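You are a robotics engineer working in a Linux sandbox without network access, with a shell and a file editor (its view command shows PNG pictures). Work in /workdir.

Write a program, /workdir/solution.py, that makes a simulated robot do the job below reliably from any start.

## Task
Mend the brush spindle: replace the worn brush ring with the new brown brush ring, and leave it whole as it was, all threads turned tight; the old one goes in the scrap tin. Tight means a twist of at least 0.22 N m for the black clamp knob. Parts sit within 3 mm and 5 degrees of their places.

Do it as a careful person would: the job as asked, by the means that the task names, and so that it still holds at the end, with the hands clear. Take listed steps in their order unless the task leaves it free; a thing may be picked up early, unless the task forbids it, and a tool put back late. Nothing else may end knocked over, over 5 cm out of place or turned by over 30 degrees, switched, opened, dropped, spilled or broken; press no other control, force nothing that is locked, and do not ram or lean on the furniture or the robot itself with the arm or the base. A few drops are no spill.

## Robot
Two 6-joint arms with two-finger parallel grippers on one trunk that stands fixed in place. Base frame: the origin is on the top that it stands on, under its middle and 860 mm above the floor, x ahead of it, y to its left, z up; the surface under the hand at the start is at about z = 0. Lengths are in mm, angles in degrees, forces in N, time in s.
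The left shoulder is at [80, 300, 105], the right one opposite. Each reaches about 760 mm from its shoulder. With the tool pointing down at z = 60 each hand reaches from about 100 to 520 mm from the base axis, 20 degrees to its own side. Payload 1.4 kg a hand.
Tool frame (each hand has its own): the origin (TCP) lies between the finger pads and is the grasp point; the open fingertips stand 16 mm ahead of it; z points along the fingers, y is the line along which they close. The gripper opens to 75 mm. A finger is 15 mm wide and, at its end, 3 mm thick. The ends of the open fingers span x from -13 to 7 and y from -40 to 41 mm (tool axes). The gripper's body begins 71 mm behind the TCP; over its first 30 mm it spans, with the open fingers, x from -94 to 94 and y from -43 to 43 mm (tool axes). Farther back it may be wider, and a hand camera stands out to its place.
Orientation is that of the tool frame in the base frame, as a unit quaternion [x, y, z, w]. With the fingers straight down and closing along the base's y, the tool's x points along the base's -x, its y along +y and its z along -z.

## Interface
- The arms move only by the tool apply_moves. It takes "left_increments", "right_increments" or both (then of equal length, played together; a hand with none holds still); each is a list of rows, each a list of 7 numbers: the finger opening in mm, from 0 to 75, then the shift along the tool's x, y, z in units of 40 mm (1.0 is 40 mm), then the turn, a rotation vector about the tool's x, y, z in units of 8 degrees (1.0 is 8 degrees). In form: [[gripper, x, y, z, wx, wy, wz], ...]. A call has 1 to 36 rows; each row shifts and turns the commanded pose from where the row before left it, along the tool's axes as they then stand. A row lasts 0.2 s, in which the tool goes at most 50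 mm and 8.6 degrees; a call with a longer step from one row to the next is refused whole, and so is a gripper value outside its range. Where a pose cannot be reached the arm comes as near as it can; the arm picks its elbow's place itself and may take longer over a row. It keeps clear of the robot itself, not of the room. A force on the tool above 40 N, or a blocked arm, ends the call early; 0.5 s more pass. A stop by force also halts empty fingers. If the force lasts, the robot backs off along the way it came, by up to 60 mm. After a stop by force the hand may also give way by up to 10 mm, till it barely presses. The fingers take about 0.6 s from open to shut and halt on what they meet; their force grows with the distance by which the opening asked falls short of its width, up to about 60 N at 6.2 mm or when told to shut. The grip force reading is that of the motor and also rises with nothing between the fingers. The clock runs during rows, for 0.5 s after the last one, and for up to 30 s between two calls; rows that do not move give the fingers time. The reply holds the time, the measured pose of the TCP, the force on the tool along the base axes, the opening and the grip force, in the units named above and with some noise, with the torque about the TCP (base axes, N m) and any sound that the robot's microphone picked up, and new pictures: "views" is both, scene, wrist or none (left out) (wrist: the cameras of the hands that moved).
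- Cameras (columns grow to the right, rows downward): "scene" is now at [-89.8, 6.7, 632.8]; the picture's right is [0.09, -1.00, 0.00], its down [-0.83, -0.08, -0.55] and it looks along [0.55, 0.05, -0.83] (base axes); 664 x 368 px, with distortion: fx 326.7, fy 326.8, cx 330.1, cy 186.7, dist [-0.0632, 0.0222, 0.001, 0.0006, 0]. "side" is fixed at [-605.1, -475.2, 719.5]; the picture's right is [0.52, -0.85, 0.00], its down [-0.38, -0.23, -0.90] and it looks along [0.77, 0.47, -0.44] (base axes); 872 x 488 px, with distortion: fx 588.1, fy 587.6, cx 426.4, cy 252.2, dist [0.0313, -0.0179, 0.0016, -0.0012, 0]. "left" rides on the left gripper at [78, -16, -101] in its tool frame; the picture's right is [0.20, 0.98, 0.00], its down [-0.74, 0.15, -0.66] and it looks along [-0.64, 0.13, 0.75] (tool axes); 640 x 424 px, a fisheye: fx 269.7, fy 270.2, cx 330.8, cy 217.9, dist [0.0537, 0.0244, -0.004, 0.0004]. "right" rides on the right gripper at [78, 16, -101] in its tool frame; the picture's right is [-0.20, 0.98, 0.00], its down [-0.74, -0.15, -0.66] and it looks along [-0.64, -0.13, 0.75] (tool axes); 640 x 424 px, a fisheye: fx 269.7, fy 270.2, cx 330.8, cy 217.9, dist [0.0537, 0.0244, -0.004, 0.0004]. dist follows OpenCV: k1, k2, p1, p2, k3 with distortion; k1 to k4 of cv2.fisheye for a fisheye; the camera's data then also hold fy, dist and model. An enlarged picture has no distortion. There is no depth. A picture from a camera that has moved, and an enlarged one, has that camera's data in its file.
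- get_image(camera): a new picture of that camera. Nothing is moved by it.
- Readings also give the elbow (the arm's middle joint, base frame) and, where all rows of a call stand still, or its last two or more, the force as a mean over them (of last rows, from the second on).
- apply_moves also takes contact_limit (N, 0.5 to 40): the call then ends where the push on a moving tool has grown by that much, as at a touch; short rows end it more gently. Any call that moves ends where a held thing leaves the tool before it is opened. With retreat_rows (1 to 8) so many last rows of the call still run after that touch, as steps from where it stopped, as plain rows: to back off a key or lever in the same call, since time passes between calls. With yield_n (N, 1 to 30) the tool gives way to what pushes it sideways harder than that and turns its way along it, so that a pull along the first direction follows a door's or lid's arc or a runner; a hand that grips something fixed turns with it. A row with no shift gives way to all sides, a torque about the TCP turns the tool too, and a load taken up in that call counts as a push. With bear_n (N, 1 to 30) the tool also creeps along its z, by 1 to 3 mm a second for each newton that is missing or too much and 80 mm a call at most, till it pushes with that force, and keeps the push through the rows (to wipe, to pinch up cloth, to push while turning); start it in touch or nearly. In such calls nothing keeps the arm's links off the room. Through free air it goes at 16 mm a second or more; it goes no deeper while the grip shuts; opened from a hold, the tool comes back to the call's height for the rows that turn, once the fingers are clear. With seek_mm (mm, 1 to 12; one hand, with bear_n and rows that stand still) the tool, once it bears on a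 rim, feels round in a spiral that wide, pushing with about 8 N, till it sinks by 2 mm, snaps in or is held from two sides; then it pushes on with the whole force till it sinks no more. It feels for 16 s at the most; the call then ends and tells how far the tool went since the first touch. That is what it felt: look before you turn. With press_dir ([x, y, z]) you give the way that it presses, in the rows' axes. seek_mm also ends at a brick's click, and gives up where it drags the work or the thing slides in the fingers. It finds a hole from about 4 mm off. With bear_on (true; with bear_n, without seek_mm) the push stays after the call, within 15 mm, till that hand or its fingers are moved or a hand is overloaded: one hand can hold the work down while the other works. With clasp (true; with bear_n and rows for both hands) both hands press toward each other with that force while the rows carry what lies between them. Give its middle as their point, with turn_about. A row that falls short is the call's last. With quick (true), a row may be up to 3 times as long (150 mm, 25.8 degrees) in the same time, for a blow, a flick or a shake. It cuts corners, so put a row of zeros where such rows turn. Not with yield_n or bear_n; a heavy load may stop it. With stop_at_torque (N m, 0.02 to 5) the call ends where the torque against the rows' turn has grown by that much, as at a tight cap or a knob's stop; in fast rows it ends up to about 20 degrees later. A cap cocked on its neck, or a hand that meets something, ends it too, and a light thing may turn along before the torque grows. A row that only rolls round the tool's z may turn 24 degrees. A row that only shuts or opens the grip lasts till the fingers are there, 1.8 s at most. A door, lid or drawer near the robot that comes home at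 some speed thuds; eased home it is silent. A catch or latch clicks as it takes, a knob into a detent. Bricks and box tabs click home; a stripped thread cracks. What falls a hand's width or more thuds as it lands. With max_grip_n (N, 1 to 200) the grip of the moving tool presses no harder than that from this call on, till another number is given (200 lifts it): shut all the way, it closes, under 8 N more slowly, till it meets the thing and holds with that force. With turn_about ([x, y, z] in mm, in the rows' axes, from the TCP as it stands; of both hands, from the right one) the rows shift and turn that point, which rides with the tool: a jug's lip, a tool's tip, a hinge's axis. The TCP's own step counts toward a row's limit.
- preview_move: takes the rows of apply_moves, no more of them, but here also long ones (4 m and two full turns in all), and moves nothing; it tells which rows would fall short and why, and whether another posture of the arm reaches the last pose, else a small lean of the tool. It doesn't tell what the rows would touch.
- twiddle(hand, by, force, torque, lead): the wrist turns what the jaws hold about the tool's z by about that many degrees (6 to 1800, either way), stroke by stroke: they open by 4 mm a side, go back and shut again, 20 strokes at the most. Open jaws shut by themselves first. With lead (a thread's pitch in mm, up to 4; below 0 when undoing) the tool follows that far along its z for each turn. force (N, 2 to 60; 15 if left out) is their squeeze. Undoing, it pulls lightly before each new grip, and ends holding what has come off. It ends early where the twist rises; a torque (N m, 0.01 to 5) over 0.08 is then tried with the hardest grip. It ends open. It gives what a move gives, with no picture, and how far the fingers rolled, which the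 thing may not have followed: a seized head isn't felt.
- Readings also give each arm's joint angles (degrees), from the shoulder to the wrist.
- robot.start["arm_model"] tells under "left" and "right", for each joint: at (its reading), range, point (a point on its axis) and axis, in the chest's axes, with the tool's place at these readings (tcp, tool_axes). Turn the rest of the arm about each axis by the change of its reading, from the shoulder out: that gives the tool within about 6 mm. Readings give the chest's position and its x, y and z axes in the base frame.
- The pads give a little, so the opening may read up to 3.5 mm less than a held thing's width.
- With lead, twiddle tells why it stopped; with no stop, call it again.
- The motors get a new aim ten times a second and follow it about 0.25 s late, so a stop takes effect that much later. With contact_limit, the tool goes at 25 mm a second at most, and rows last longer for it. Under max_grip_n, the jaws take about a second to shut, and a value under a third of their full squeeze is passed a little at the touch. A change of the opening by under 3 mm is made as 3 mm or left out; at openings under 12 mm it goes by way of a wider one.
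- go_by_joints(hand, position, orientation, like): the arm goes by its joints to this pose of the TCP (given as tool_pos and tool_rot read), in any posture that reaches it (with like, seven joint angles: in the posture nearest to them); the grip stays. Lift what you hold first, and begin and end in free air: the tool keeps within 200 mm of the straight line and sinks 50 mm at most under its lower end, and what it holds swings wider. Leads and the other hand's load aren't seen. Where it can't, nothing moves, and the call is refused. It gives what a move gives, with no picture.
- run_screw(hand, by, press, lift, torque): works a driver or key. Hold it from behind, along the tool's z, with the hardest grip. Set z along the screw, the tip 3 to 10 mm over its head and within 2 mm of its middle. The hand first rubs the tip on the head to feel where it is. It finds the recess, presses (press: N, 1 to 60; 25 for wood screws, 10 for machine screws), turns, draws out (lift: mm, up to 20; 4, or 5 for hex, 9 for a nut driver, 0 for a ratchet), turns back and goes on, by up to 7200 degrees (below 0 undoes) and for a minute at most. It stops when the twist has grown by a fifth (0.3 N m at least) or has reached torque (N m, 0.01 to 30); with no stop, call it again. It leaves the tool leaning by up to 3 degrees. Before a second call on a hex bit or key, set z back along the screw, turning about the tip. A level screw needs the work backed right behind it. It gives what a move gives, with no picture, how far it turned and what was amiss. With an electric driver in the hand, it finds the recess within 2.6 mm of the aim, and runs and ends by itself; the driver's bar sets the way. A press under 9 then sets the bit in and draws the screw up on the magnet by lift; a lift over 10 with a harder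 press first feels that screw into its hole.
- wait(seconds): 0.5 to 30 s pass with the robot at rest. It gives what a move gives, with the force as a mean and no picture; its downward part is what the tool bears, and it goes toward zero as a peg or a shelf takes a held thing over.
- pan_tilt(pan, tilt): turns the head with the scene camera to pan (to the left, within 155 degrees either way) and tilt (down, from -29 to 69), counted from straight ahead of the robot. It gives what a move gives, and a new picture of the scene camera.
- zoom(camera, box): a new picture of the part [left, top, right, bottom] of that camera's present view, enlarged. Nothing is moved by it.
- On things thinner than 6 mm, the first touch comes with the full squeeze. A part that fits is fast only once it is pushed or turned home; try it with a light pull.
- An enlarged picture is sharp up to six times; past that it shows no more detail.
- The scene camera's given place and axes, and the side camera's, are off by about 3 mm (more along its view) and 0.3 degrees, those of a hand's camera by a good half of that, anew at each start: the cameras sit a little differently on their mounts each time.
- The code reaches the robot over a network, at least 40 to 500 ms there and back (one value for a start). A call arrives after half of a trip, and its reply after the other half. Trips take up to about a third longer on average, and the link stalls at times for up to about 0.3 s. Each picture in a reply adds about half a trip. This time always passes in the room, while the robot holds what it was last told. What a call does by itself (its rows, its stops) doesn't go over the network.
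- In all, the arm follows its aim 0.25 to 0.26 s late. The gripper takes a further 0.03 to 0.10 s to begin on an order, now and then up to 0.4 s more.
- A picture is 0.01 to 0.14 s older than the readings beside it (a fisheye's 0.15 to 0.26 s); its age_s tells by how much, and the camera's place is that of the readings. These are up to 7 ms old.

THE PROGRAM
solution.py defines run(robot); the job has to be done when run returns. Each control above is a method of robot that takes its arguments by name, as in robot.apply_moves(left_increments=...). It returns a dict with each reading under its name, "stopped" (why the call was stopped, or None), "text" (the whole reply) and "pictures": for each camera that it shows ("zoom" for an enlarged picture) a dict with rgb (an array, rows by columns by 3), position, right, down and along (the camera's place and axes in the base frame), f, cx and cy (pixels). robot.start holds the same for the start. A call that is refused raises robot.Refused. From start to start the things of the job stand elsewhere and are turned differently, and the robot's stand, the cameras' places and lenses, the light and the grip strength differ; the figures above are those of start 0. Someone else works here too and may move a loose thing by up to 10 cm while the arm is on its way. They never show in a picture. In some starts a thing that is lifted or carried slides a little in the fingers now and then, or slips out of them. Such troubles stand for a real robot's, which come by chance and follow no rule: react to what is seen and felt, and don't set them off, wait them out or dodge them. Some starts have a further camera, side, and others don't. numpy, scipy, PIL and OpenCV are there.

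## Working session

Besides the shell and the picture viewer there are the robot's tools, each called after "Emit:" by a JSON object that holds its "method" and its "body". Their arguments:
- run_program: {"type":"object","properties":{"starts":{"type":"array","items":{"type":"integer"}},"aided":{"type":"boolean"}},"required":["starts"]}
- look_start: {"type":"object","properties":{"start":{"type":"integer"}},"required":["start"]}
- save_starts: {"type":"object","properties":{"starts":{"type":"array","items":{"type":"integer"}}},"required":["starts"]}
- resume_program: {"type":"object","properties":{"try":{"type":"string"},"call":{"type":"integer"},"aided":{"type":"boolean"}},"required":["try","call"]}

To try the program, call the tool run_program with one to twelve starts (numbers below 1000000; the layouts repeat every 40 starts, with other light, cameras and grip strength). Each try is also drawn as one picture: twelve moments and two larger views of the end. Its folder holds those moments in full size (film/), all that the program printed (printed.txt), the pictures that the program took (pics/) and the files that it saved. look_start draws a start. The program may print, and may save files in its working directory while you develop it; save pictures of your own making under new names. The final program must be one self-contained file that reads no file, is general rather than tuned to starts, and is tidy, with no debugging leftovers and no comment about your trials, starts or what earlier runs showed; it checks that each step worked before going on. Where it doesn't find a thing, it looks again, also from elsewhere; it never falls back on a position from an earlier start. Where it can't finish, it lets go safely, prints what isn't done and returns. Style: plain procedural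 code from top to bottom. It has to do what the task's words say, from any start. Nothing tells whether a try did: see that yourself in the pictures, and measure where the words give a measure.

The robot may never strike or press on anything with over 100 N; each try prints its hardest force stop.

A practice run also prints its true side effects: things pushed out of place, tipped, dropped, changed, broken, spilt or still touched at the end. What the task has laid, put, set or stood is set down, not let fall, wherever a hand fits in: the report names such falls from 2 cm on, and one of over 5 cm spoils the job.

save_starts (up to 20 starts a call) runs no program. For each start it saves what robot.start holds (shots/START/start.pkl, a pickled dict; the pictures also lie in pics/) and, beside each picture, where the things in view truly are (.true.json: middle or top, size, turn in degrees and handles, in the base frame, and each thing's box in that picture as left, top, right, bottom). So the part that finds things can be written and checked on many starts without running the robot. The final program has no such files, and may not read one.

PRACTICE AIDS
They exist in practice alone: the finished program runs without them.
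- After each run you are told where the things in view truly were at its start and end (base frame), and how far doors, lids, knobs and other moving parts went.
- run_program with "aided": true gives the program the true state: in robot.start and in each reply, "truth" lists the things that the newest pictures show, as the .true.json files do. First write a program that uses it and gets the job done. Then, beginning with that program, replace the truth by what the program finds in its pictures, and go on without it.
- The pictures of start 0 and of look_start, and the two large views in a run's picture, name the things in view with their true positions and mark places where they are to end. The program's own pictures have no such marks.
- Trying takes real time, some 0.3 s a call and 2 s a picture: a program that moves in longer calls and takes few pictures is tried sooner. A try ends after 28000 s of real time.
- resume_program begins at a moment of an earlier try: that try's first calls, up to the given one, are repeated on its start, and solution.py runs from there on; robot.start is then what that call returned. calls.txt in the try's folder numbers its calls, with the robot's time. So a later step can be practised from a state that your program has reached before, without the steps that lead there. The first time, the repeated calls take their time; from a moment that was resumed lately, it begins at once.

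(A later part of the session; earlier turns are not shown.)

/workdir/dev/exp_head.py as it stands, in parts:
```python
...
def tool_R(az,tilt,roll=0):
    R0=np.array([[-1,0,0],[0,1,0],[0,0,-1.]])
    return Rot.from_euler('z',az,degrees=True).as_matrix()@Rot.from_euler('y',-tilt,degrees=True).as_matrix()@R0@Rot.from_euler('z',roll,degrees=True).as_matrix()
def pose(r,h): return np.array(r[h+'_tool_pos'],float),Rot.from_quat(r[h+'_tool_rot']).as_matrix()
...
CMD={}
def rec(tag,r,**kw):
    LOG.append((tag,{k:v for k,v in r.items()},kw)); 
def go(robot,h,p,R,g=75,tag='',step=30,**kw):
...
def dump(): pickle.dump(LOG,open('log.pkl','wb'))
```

View /workdir/view/a.png

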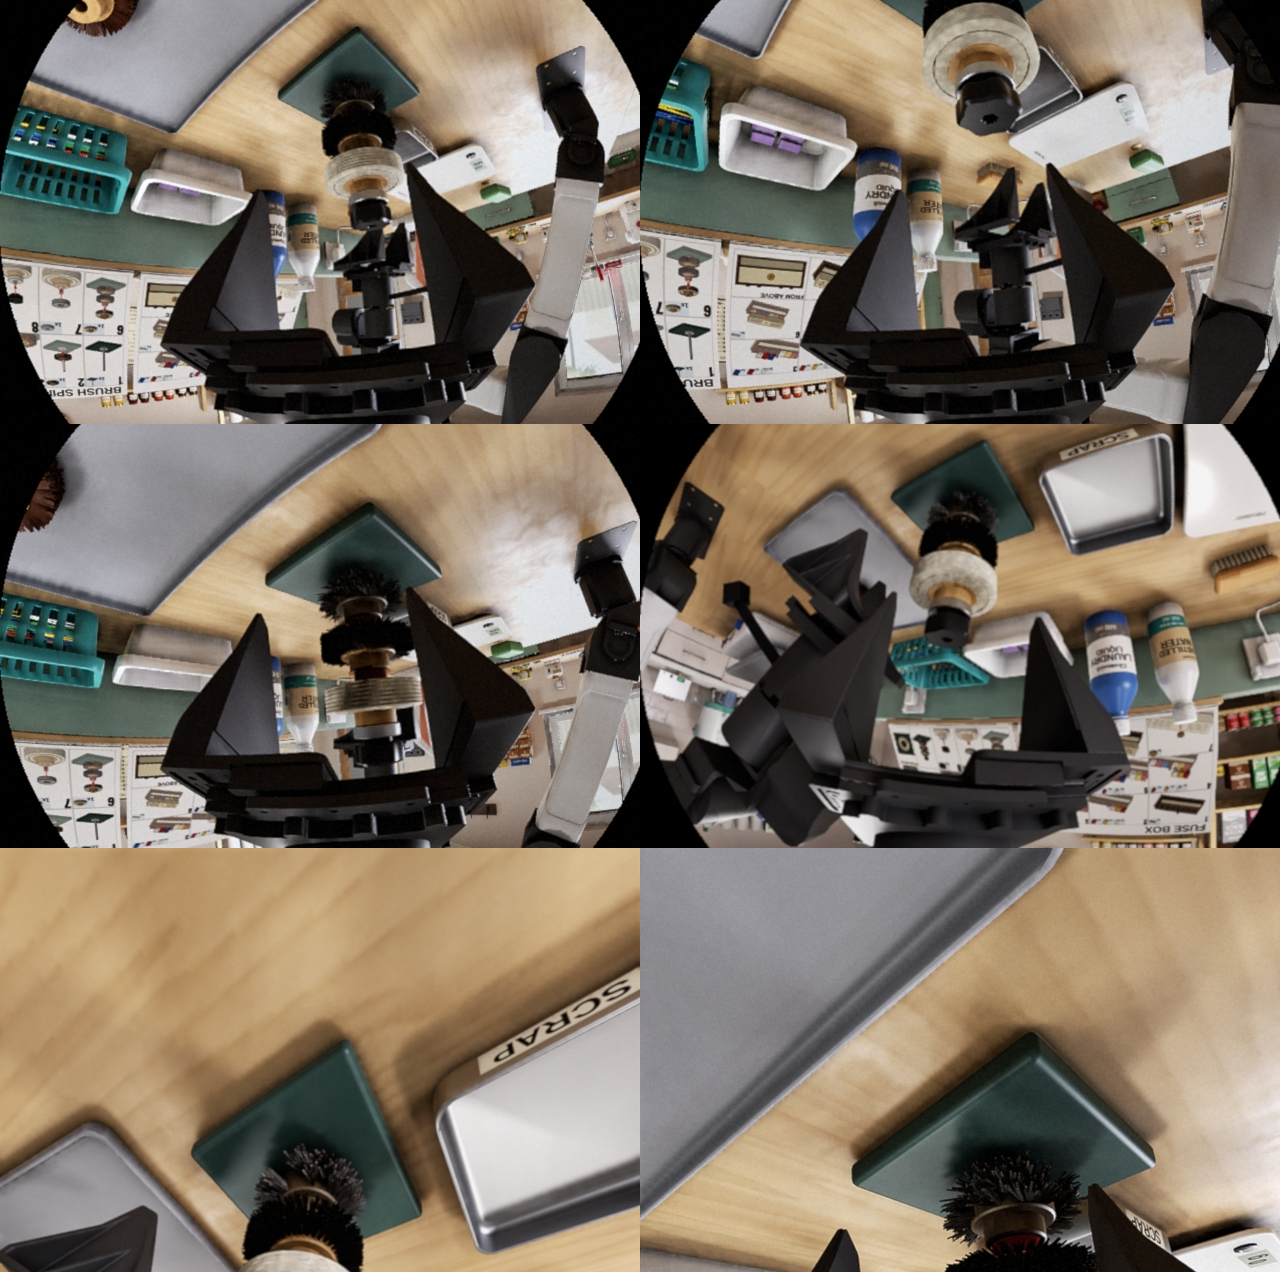

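```bash
cd /workdir
cat >> dev/exp_head.py <<'EOF'
import builtins,sys
_f=open('log.txt','w')
def print(*a): builtins.print(*a,file=_f); _f.flush()
u=lambda a:np.array([np.cos(np.radians(a)),np.sin(np.radians(a)),0])
Z=np.array([0,0,1.])
def cam_of(r,h,start):
    p0,R0=pose(start,h); c=start['pictures'][h]
    C=np.array([c['right'],c['down'],c['along']]).T
    p,R=pose(r,h)
    return p+R@R0.T@(c['position']-p0),R@R0.T@C
def fish(c,P):
    rr=np.hypot(P[:,0],P[:,1]); th=np.arctan2(rr,P[:,2]); k=c['dist']
    d=th*(1+k[0]*th**2+k[1]*th**4+k[2]*th**6+k[3]*th**8)/np.maximum(rr,1e-9)
    return np.c_[c['f']*P[:,0]*d+c['cx'],c['fy']*P[:,1]*d+c['cy']]
def zoom_at(robot,r,h,pts,m=10,tag='zoom'):
    p,C=cam_of(r,h,robot.start)
    uv=fish(robot.start['pictures'][h],(np.array(pts)-p)@C)
    lo=np.clip(uv.min(0)-m,0,[630,414]);hi=np.clip(uv.max(0)+m,10,[640,424])
    z=robot.zoom(camera=h,box=[int(lo[0]),int(lo[1]),int(hi[0]),int(hi[1])]); rec(tag,z,h=h)
    return z
EOF
cat dev/exp_head.py > solution.py; cat >> solution.py <<'EOF'
def run(robot):
    r=robot.start; rec('start',r)
    for h in ('left','right'): CMD[h]=pose(r,h)
    S=np.array([t['centre'] for t in robot.start['truth'] if 'stand' in t['name']][0]); S[2]=0
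    plate=[S+[a,b,c] for a in(-60,60) for b in(-60,60) for c in (0,14)]
    rng=np.random.default_rng(1)
    for h,base in (('right',(60,-300)),('left',(60,300))):
        home=CMD[h]
        az=np.degrees(np.arctan2(S[1]-base[1],S[0]-base[0]))
        go(robot,h,home[0]+[-40,0,70],tool_R(0,25),tag='up')
        go(robot,h,S-u(az)*100+Z*200,tool_R(az,35),tag='a')
        for i in range(22):
            side=rng.uniform(-70,70); d=rng.uniform(85,130) if h=='right' else rng.uniform(85,100); z=rng.uniform(90,210)
            tilt=rng.uniform(15,38); 
            p=S-u(az)*d+u(az+90)*side+Z*z
            a=az-side*0.3+rng.uniform(-10,10); roll=rng.uniform(-15,15)
            if i>=16: p=S-u(az)*90+Z*150; a=az; tilt=30; roll=0
            if i>=16:
                k=(i-16)//2; sg=1 if i%2 else -1
                go(robot,h,p+sg*25*[u(az+90),Z,u(az)*0.5][k],tool_R(a+sg*8*(k==0),tilt+sg*8*(k==1),sg*10*(k==2)),tag='pre')
            go(robot,h,p,tool_R(a,tilt,roll),tag='mv')
            r=robot.wait(seconds=0.5); rec('view',r,h=h)
            rec('pic',robot.get_image(camera=h),h=h)
            zoom_at(robot,r,h,plate+[S+Z*170],m=25)
        go(robot,h,S-u(az)*100+Z*200,tool_R(az,35),tag='a')
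        go(robot,h,home[0]+[-40,0,70],tool_R(0,25),tag='up')
    dump()
EOF
```

```text
(no output)
```

Emit:
{"method": "run_program", "body": {"starts": [0,5], "aided": true}}

```text
start 0: the program ran to its end; ended at 185 s after 196 calls; force stops 0; side effects: none; picture: runs/005_start0/film.png
truly, at the start (base frame, mm): polisher spindle stand middle [295.0, 75.0, 80.0], turned -90.0 degrees; brown brush ring middle [332.0, -188.0, 20.0], turned -96.0 degrees; black brush ring middle [295.0, 75.0, 82.0], turned -90.0 degrees; felt buffing ring middle [295.0, 75.0, 125.0], turned -90.0 degrees; steel clamp washer middle [295.0, 75.0, 145.0], turned -90.0 degrees; black clamp knob middle [295.0, 75.0, 160.0], turned -90.0 degrees; worn brush ring middle [295.0, 75.0, 40.0], turned -90.0 degrees; scrap top [340.0, 225.0, 4.0], turned -90.0 degrees; scrap tin middle [340.0, 225.0, 14.0], turned -90.0 degrees; kitchen scale middle [320.0, 390.0, 9.0], turned -90.0 degrees; nail brush middle [520.0, 410.0, 18.0], turned 100.0 degrees; kitchen scale tare button middle [234.0, 335.0, 19.0], slid to -0.0 (shut 0.0, open 2.0); peg jaw middle [562.0, -254.0, 9.0], turned to -0.0 degrees (shut 0.0, open 17.0); brush tray middle [332.0, -140.0, 7.0], turned -96.0 degrees; sprung peg middle [571.0, -251.0, 9.0], turned 93.0 degrees; peg jaw middle [561.0, -171.0, 9.0], turned to -0.0 degrees (shut 0.0, open 17.0)
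truly, at the end (base frame, mm): polisher spindle stand middle [295.0, 75.0, 80.0], turned -90.0 degrees; brown brush ring middle [332.0, -188.0, 20.0], turned -96.0 degrees; red spacer middle [295.0, 75.0, 61.0], turned -90.0 degrees; black brush ring middle [295.0, 75.0, 82.0], turned -90.0 degrees; red spacer middle [295.0, 75.0, 104.0], turned -90.0 degrees; felt buffing ring middle [295.0, 75.0, 125.0], turned -90.0 degrees; steel clamp washer middle [295.0, 75.0, 145.0], turned -90.0 degrees; black clamp knob middle [295.0, 75.0, 160.0], turned -90.0 degrees; worn brush ring middle [295.0, 75.0, 40.0], turned -90.0 degrees; scrap top [340.0, 225.0, 4.0], turned -90.0 degrees; scrap tin middle [340.0, 225.0, 14.0], turned -90.0 degrees; kitchen scale middle [320.0, 390.0, 9.0], turned -90.0 degrees; kitchen scale tare button middle [234.0, 335.0, 19.0], slid to -0.0 (shut 0.0, open 2.0); brush tray middle [332.0, -140.0, 7.0], turned -96.0 degrees; nail brush middle [520.0, 410.0, 18.0], turned 100.0 degrees; peg jaw middle [562.0, -254.0, 9.0], turned to -0.0 degrees (shut 0.0, open 17.0)
truly, parts that move: kitchen scale tare button slides from 0 (shut) to 2 (open) mm: -0 at the start, -0 to -0 on the way, -0 at the end; peg jaw turns from 0 (shut) to 17 (open) degrees: -0 at the start, -0 to -0 on the way, -0 at the end; peg jaw turns from 0 (shut) to 17 (open) degrees: -0 at the start, -0 to -0 on the way, -0 at the end; peg jaw turns from 0 (shut) to 17 (open) degrees: -0 at the start, -0 to -0 on the way, -0 at the end; peg jaw turns from 0 (shut) to 17 (open) degrees: -0 at the start, -0 to -0 on the way, -0 at the end

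start 5: the program ran to its end; ended at 136 s after 196 calls; force stops 0; side effects: none; picture: runs/005_start5/film.png
truly, at the start (base frame, mm): polisher spindle stand middle [295.0, 125.0, 80.0], turned -90.0 degrees; brown brush ring middle [284.0, -153.0, 20.0], turned -98.0 degrees; red spacer middle [295.0, 125.0, 61.0], turned -90.0 degrees; black brush ring middle [295.0, 125.0, 82.0], turned -90.0 degrees; red spacer middle [295.0, 125.0, 104.0], turned -90.0 degrees; felt buffing ring middle [295.0, 125.0, 125.0], turned -90.0 degrees; steel clamp washer middle [295.0, 125.0, 145.0], turned -90.0 degrees; black clamp knob middle [295.0, 125.0, 160.0], turned -90.0 degrees; worn brush ring middle [295.0, 125.0, 40.0], turned -90.0 degrees; scrap top [340.0, 275.0, 4.0], turned -90.0 degrees; scrap tin middle [340.0, 275.0, 14.0], turned -90.0 degrees; kitchen scale middle [320.0, 440.0, 9.0], turned -90.0 degrees; brush tray middle [286.0, -106.0, 7.0], turned -98.0 degrees; peg jaw middle [562.0, -204.0, 9.0], turned to -0.0 degrees (shut 0.0, open 17.0); kitchen scale tare button middle [234.0, 385.0, 19.0], slid to -0.0 (shut 0.0, open 2.0); sprung peg middle [571.0, -201.0, 9.0], turned 93.0 degrees
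truly, at the end (base frame, mm): polisher spindle stand middle [295.0, 125.0, 80.0], turned -90.0 degrees; brown brush ring middle [284.0, -153.0, 20.0], turned -98.0 degrees; red spacer middle [295.0, 125.0, 61.0], turned -90.0 degrees; black brush ring middle [295.0, 125.0, 82.0], turned -90.0 degrees; red spacer middle [295.0, 125.0, 104.0], turned -90.0 degrees; felt buffing ring middle [295.0, 125.0, 125.0], turned -90.0 degrees; steel clamp washer middle [295.0, 125.0, 145.0], turned -90.0 degrees; black clamp knob middle [295.0, 125.0, 160.0], turned -90.0 degrees; worn brush ring middle [295.0, 125.0, 40.0], turned -90.0 degrees; scrap top [340.0, 275.0, 4.0], turned -90.0 degrees; scrap tin middle [340.0, 275.0, 14.0], turned -90.0 degrees; kitchen scale tare button middle [234.0, 385.0, 19.0], slid to -0.0 (shut 0.0, open 2.0); brush tray middle [286.0, -106.0, 7.0], turned -98.0 degrees; kitchen scale middle [320.0, 440.0, 9.0], turned -90.0 degrees; lid middle [620.0, 230.0, 201.0], turned -90.0 degrees; peg jaw middle [562.0, -204.0, 9.0], turned to -0.0 degrees (shut 0.0, open 17.0)
truly, parts that move: peg jaw turns from 0 (shut) to 17 (open) degrees: -0 at the start, -0 to -0 on the way, -0 at the end; kitchen scale tare button slides from 0 (shut) to 2 (open) mm: -0 at the start, -0 to -0 on the way, -0 at the end; peg jaw turns from 0 (shut) to 17 (open) degrees: -0 at the start, -0 to -0 on the way, -0 at the end; peg jaw turns from 0 (shut) to 17 (open) degrees: -0 at the start, -0 to -0 on the way, -0 at the end; peg jaw turns from 0 (shut) to 17 (open) degrees: -0 at the start, -0 to -0 on the way, -0 at the end
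```

```bash
cd /workdir; cat > dev/ba.py <<'EOF'
import numpy as np, pickle, cv2, sys
from scipy.spatial.transform import Rotation as Rot
from scipy.optimize import least_squares
from scipy.sparse import lil_matrix
np.set_printoptions(precision=2,suppress=True,linewidth=200)
def bearings(c,uv):
    x=(uv[:,0]-c['cx'])/c['f']; y=(uv[:,1]-c['cy'])/c.get('fy',c['f'])
    if c.get('model')!='fisheye':
        v=np.c_[x,y,np.ones(len(x))]; return v/np.linalg.norm(v,axis=1)[:,None]
    d=np.hypot(x,y); th=d.copy(); k=c['dist']
    for _ in range(12):
        th-=(th*(1+k[0]*th**2+k[1]*th**4+k[2]*th**6+k[3]*th**8)-d)/(1+3*k[0]*th**2+5*k[1]*th**4+7*k[2]*th**6+9*k[3]*th**8)
    s=np.sin(th)/np.maximum(d,1e-9)
    return np.c_[x*s,y*s,np.cos(th)]
def axes(c):
    C=np.array([c['right'],c['down'],c['along']]).T; U,_,V=np.linalg.svd(C); return U@V
def load(run,h):
    L=pickle.load(open(run+'/log.pkl','rb')); out=[]
    for i,(t,r,k) in enumerate(L):
        if t=='view' and k['h']==h: out.append((r,L[i+1][1]['pictures'][h],L[i+2][1]['pictures']['zoom']))
    return L[0][1],out
if __name__=='__main__':
  run,h=sys.argv[1:3]
  st,V=load(run,h)
  ims=np.array([cv2.cvtColor(v[1]['rgb'],cv2.COLOR_RGB2GRAY) for v in V])
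  mask=(cv2.erode((np.percentile(ims,75,axis=0)>75).astype(np.uint8),np.ones((9,9)))*255)
  sift=cv2.SIFT_create(contrastThreshold=0.02,enable_precise_upscale=True)
  F=[]
  for v,im in zip(V,ims):
    kp,de=sift.detectAndCompute(im,mask); F.append((bearings(v[1],np.array([k.pt for k in kp])),de))
  par={}
  def find(a):
    while par.setdefault(a,a)!=a: a=par[a]
    return a
  bf=cv2.BFMatcher()
  for i in range(len(V)):
    for j in range(i):
      m=[a for a,b in bf.knnMatch(F[i][1],F[j][1],k=2) if a.distance<0.7*b.distance]
      ia=np.array([a.queryIdx for a in m]); ib=np.array([a.trainIdx for a in m])
      if len(m)<15: continue
      A=F[i][0][ia]@axes(V[i][1]).T; B=F[j][0][ib]@axes(V[j][1]).T
      t=V[i][1]['position']-V[j][1]['position']
      n=np.cross(t/ (np.linalg.norm(t)+1e-9),B); e=np.abs((A*n).sum(1))
      ok=e<0.03 if np.linalg.norm(t)>15 else (A*B).sum(1)>0.998
      for a,b in zip(ia[ok],ib[ok]): par[find((i,a))]=find((j,b))
  tr={}
  for k in list(par): tr.setdefault(find(k),[]).append(k)
  P0=np.array([v[1]['position'] for v in V]); C0=np.array([axes(v[1]) for v in V])
  X=[];obs=[]
  for t in tr.values():
    if len(t)<5 or len({a for a,b in t})<len(t): continue
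    ci=np.array([a for a,b in t]); 
    if np.ptp(P0[ci],axis=0).max()<50: continue
    d=np.array([C0[a]@F[a][0][b] for a,b in t])
    M=np.eye(3)-d[:,:,None]*d[:,None,:]
    x=np.linalg.solve(M.sum(0),np.einsum('nij,nj->i',M,P0[ci]))
    w=x-P0[ci]; dist=np.linalg.norm(w,axis=1)
    if ((w*d).sum(1)/dist).min()<0.9993 or dist.min()<100 or dist.max()>3000: continue
    for a,b in t: obs.append((a,len(X),*F[a][0][b]))
    X.append(x)
  obs=np.array(obs); X=np.array(X); ci=obs[:,0].astype(int); xi=obs[:,1].astype(int); b=obs[:,2:]
  n=len(V); P=P0.copy(); C=C0.copy()
  def skew(v):
    z=np.zeros(len(v)); return np.array([[z,-v[:,2],v[:,1]],[v[:,2],z,-v[:,0]],[-v[:,1],v[:,0],z]]).transpose(2,0,1)
  for it in range(30):
    d=np.einsum('nij,nj->ni',C[ci],b); w=X[xi]-P[ci]; L=np.linalg.norm(w,axis=1); w/=L[:,None]
    r=(w-d)*270; e=np.linalg.norm(r,axis=1); s=max(0.4,4*0.7**it); wt=1/(1+(e/s)**2)
    Jx=(np.eye(3)-w[:,:,None]*w[:,None,:])/L[:,None,None]*270
    Jc=np.concatenate([-Jx,skew(d)*270],2)
    Hxx=np.zeros((len(X),3,3)); np.add.at(Hxx,xi,wt[:,None,None]*Jx.transpose(0,2,1)@Jx); Hxx+=np.eye(3)*1e-6
    gx=np.zeros((len(X),3)); np.add.at(gx,xi,wt[:,None]*np.einsum('nij,ni->nj',Jx,r))
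    Hcc=np.zeros((n,6,6)); np.add.at(Hcc,ci,wt[:,None,None]*Jc.transpose(0,2,1)@Jc)
    gc=np.zeros((n,6)); np.add.at(gc,ci,wt[:,None]*np.einsum('nij,ni->nj',Jc,r))
    pr=np.r_[[1/30**2]*3,[1/0.3**2]*3]
    Hcc+=np.diag(pr); gc+=pr*np.c_[P-P0,Rot.from_matrix(C@C0.transpose(0,2,1)).as_rotvec()]
    W=np.zeros((n,6,len(X),3)); W[ci,:,xi,:]=wt[:,None,None]*Jc.transpose(0,2,1)@Jx
    W=W.reshape(n*6,len(X),3); Hi=np.linalg.inv(Hxx); WH=np.einsum('axi,xij->axj',W,Hi)
    import scipy.linalg as sl
    Sm=sl.block_diag(*Hcc)-WH.reshape(n*6,-1)@W.reshape(n*6,-1).T
    dc=-np.linalg.solve(Sm,gc.ravel()-WH.reshape(n*6,-1)@gx.ravel())
    X-=np.einsum('xij,xj->xi',Hi,gx+np.einsum('axi,a->xi',W,dc))
    dc=dc.reshape(n,6); P+=dc[:,:3]; C=Rot.from_rotvec(dc[:,3:]).as_matrix()@C
  print(run,h,'pts',len(X),'obs',len(obs),'median px',np.median(e),'min obs',np.bincount(ci).min())
  pickle.dump((P,C,X),open(f'{run}/ba_{h}.pkl','wb'))
EOF
for r in 005_start0 005_start5; do for h in left right; do python3 dev/ba.py runs/$r $h; done; done
python3 - <<'EOF'
import sys; sys.path.insert(0,'dev')
from ba import *
from PIL import Image
st,V=load('runs/005_start5','right'); st,V2=load('runs/005_start5','left')
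W=Image.new('RGB',(1280,848))
for i,v in enumerate([V[0],V[3],V2[1],V2[17]]): W.paste(Image.fromarray(v[2]['rgb']).rotate(180),((i%2)*640,(i//2)*424))
W.save('view/a.png')
EOF
```

```text
runs/005_start0 left pts 746 obs 6519 median px 0.1677776926104613 min obs 103
runs/005_start0 right pts 460 obs 3739 median px 0.17847114987685542 min obs 29
runs/005_start5 left pts 691 obs 6151 median px 0.17641123218338095 min obs 116
runs/005_start5 right pts 487 obs 3961 median px 0.17434713304368912 min obs 29
```

View /workdir/view/a.png

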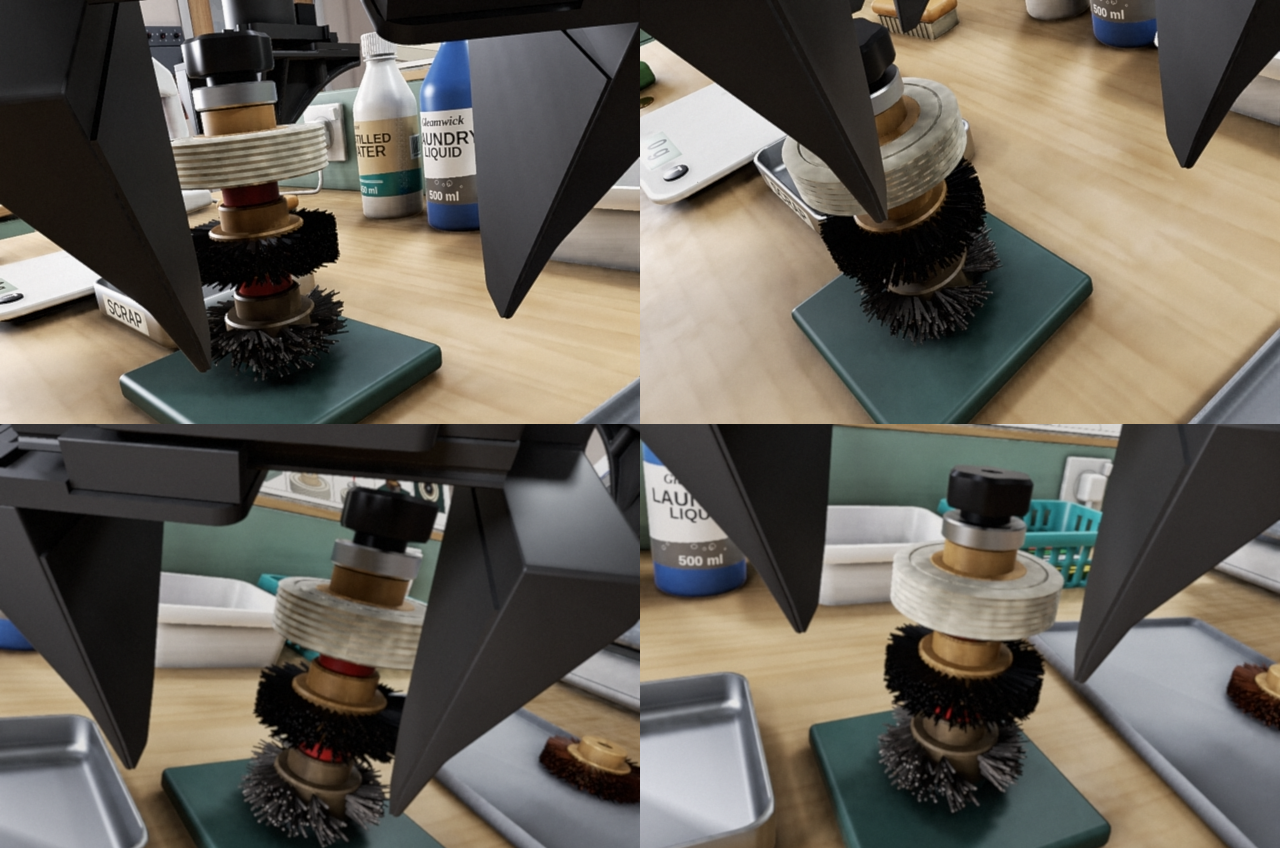

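```bash
cd /workdir; cat > dev/errfit.py <<'EOF'
import sys; sys.path.insert(0,'dev')
from ba import *
from kin import fk
IDX=[0,1,3,4,5,6]
def chain(model,q,chest=np.array([0,0,105.1])):
    R=np.eye(3); t=np.zeros(3); A=[];Pp=[]
    for i in IDX:
        a=np.array(model['axis'][i],float); a/=np.linalg.norm(a); p=np.array(model['point'][i])
        A.append(R@a); Pp.append(R@p+t+chest)
        Ri=Rot.from_rotvec(a*np.radians(q[i]-model['at'][i])).as_matrix()
        t=t+R@(p-Ri@p); R=R@Ri
    return np.array(A),np.array(Pp),R@np.array(model['tcp'])+t+chest
if __name__=='__main__':
  for run in ('runs/005_start0','runs/005_start5'):
    for h in ('left','right'):
        st,V=load(run,h); P,C,X=pickle.load(open(f'{run}/ba_{h}.pkl','rb')); M=st['arm_model'][h]
        P0=np.array([v[1]['position'] for v in V]); C0=np.array([axes(v[1]) for v in V])
        Q=np.array([v[0][h+'_joint angles'] for v in V])
        ch=[chain(M,q) for q in Q]
        print(run,h,'fk err',np.abs([c[2]-v[0][h+'_tool_pos'] for c,v in zip(ch,V)]).max())
        n=len(V); c0=P0.mean(0)
        J=np.array([np.r_[np.cross(A,P0[i]-Pp).T,A.T*180/np.pi]*np.pi/180 for i,(A,Pp,t) in enumerate(ch)])
        def res(x,full=False):
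            G=Rot.from_rotvec(np.radians(x[:3])).as_matrix()
            Pt=(P-c0)@G.T*(1+x[6])+c0+x[3:6]; Ct=G@C
            d=np.c_[Pt-P0,np.degrees(Rot.from_matrix(Ct@C0.transpose(0,2,1)).as_rotvec())]
            d=d-J@x[7:13]-np.c_[C0@x[13:16],C0@x[16:19]]
            if full: return d
            return np.r_[(d/[.5,.5,.5,.15,.15,.15]).ravel(),x[7:13]/3,x[13:16]/2,x[16:19]/.2]
        s=least_squares(res,np.zeros(19)); d=res(s.x,True)
        print(' gauge',s.x[:7],'off',s.x[7:13],'mount',s.x[13:]); print(' rms',d.std(0))
        dq=np.array([np.linalg.solve(J[i],d[i]) for i in range(n)])
        print(' dq std',dq.std(0))
        if h=='left' and '5' in run[-1]:
            for i in range(n): print('  ',Q[i][IDX],dq[i])
        else: print(dq[16:])
EOF
python3 dev/errfit.py
```

```text
runs/005_start0 left fk err 0.6098012459607958
 gauge [ 0.76  0.86  2.4  -3.05  5.28  0.61  0.  ] off [-0.98  0.03  0.13  1.1   0.69  1.6 ] mount [ 2.6  -0.21 -2.63 -0.03  0.05 -0.04]
 rms [0.22 0.25 0.21 0.02 0.03 0.1 ]
 dq std [0.12 0.04 0.05 0.07 0.05 0.07]
[[ 0.1  -0.04 -0.    0.03 -0.02 -0.03]
 [-0.15 -0.03  0.03  0.    0.02 -0.  ]
 [ 0.01 -0.01  0.01 -0.01  0.   -0.02]
 [-0.01 -0.05  0.07 -0.04  0.01 -0.01]
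 [-0.17 -0.04  0.06 -0.05 -0.04 -0.  ]
 [ 0.13 -0.03 -0.03  0.04  0.02 -0.02]]
runs/005_start0 right fk err 0.7822451394269478
 gauge [-2.99  1.31 -0.59 -6.74 -5.18  2.47 -0.02] off [0.8  0.25 0.03 3.33 1.25 1.15] mount [-0.81  2.03  1.24 -0.12 -0.04 -0.  ]
 rms [0.33 0.32 0.22 0.03 0.03 0.1 ]
 dq std [0.1  0.06 0.07 0.05 0.04 0.04]
[[-0.16 -0.03  0.06  0.01  0.02  0.  ]
 [ 0.14  0.06  0.02 -0.07 -0.01 -0.  ]
 [-0.    0.03  0.02 -0.03  0.01 -0.01]
 [ 0.04 -0.01  0.05 -0.02 -0.02  0.  ]
 [ 0.16 -0.01  0.06 -0.05  0.03  0.01]
 [-0.09  0.03  0.04 -0.06 -0.   -0.03]]
runs/005_start5 left fk err 0.5611259496508012
 gauge [-0.03  1.19 -0.21 -4.98  0.13  1.58  0.  ] off [ 0.38  0.11  0.09  0.8  -0.83  0.71] mount [ 0.32  0.75 -1.91 -0.    0.12  0.1 ]
 rms [0.17 0.18 0.23 0.02 0.03 0.11]
 dq std [0.1  0.03 0.06 0.06 0.06 0.07]
   [  9.5 -29.2 114.6  70.6  67.6 -52.6] [-0.07  0.02 -0.01  0.03 -0.06 -0.13]
   [ 22.5 -29.2 132.5  53.   78.2 -14.3] [-0.14  0.05 -0.09  0.06  0.02  0.05]
   [ 32.7 -39.1 133.2  52.8  87.9   7.6] [-0.07  0.01 -0.05  0.04  0.05  0.06]
   [  6.1 -28.5 127.8  60.4  61.4 -59.3] [ 0.04 -0.05  0.15 -0.16  0.06  0.07]
   [ 60.7 -34.1 133.7  51.1 108.7  15.6] [-0.14  0.   -0.02  0.04 -0.12 -0.05]
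   [ 33.6 -27.1 119.2  66.1  86.3 -23. ] [ 0.19  0.04  0.02 -0.08  0.07  0.06]
   [ 52.  -24.7 110.8  73.7 101.6  32.1] [ 0.03  0.01 -0.   -0.01  0.06  0.08]
   [ 44.  -31.1 135.5  50.9  99.7  26.2] [ 0.08 -0.01  0.01 -0.05 -0.08 -0.05]
   [ 14.1 -34.5 134.3  52.2  66.8 -30.8] [ 0.04 -0.03  0.12 -0.13  0.01  0.05]
   [ 11.  -23.9 109.1  72.1  71.5 -40.4] [-0.04  0.02 -0.07  0.07 -0.03 -0.11]
   [ 43.1 -31.6 135.3  51.2  94.    9.4] [-0.16  0.06 -0.11  0.07 -0.06  0.01]
   [ 56.  -22.5 115.2  68.5 105.1  35.2] [-0.14 -0.01  0.03 -0.08 -0.03 -0.07]
   [ 18.4 -23.1 114.4  69.3  80.2 -18.7] [ 0.02  0.   -0.04  0.01  0.   -0.05]
   [ 65.5 -30.2 121.7  64.6 113.3  38.7] [-0.07 -0.06  0.09 -0.04 -0.04 -0.05]
   [ 63.3 -23.5 113.7  67.2 107.4  22.4] [ 0.11 -0.04  0.02  0.02 -0.01 -0.08]
   [ 54.7 -34.3 135.   51.1 104.2  35.3] [ 0.08 -0.01  0.05 -0.05 -0.05 -0.09]
   [ 36.9 -33.6 124.9  58.5  90.1  -0.1] [ 0.15  0.01  0.02 -0.03  0.01  0.02]
   [ 36.5 -33.3 124.7  58.7  90.    0.2] [-0.04 -0.02 -0.02  0.04  0.07  0.1 ]
   [ 36.7 -33.3 124.6  59.1  90.1   0.3] [ 0.02 -0.02 -0.02  0.05  0.08  0.07]
   [ 36.6 -33.6 124.5  59.   90.   -0.1] [ 0.03 -0.04  0.    0.01  0.02  0.02]
   [ 36.1 -33.4 124.8  59.1  89.6   0.1] [-0.08 -0.02  0.03 -0.01  0.03  0.06]
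   [ 36.3 -33.1 124.2  58.7  89.8  -0.5] [ 0.2   0.02 -0.07  0.06  0.1   0.07]
runs/005_start5 right fk err 0.5940107184333954
 gauge [ -2.46   2.64  -2.52 -17.23  -2.09   4.87  -0.01] off [0.9  0.04 0.5  3.1  0.52 4.03] mount [ 2.26  3.17 -2.43  0.02  0.12  0.07]
 rms [0.56 0.41 0.23 0.04 0.03 0.11]
 dq std [0.13 0.05 0.09 0.07 0.04 0.06]
[[-0.1   0.07 -0.1   0.07  0.02  0.06]
 [ 0.09  0.03 -0.06  0.04 -0.04 -0.04]
 [ 0.13  0.04  0.01 -0.02  0.06  0.04]
 [ 0.04  0.03 -0.07  0.06  0.02  0.05]
 [ 0.15  0.06 -0.09  0.05  0.04  0.01]
 [-0.12  0.02 -0.05  0.05 -0.02  0.05]]
```

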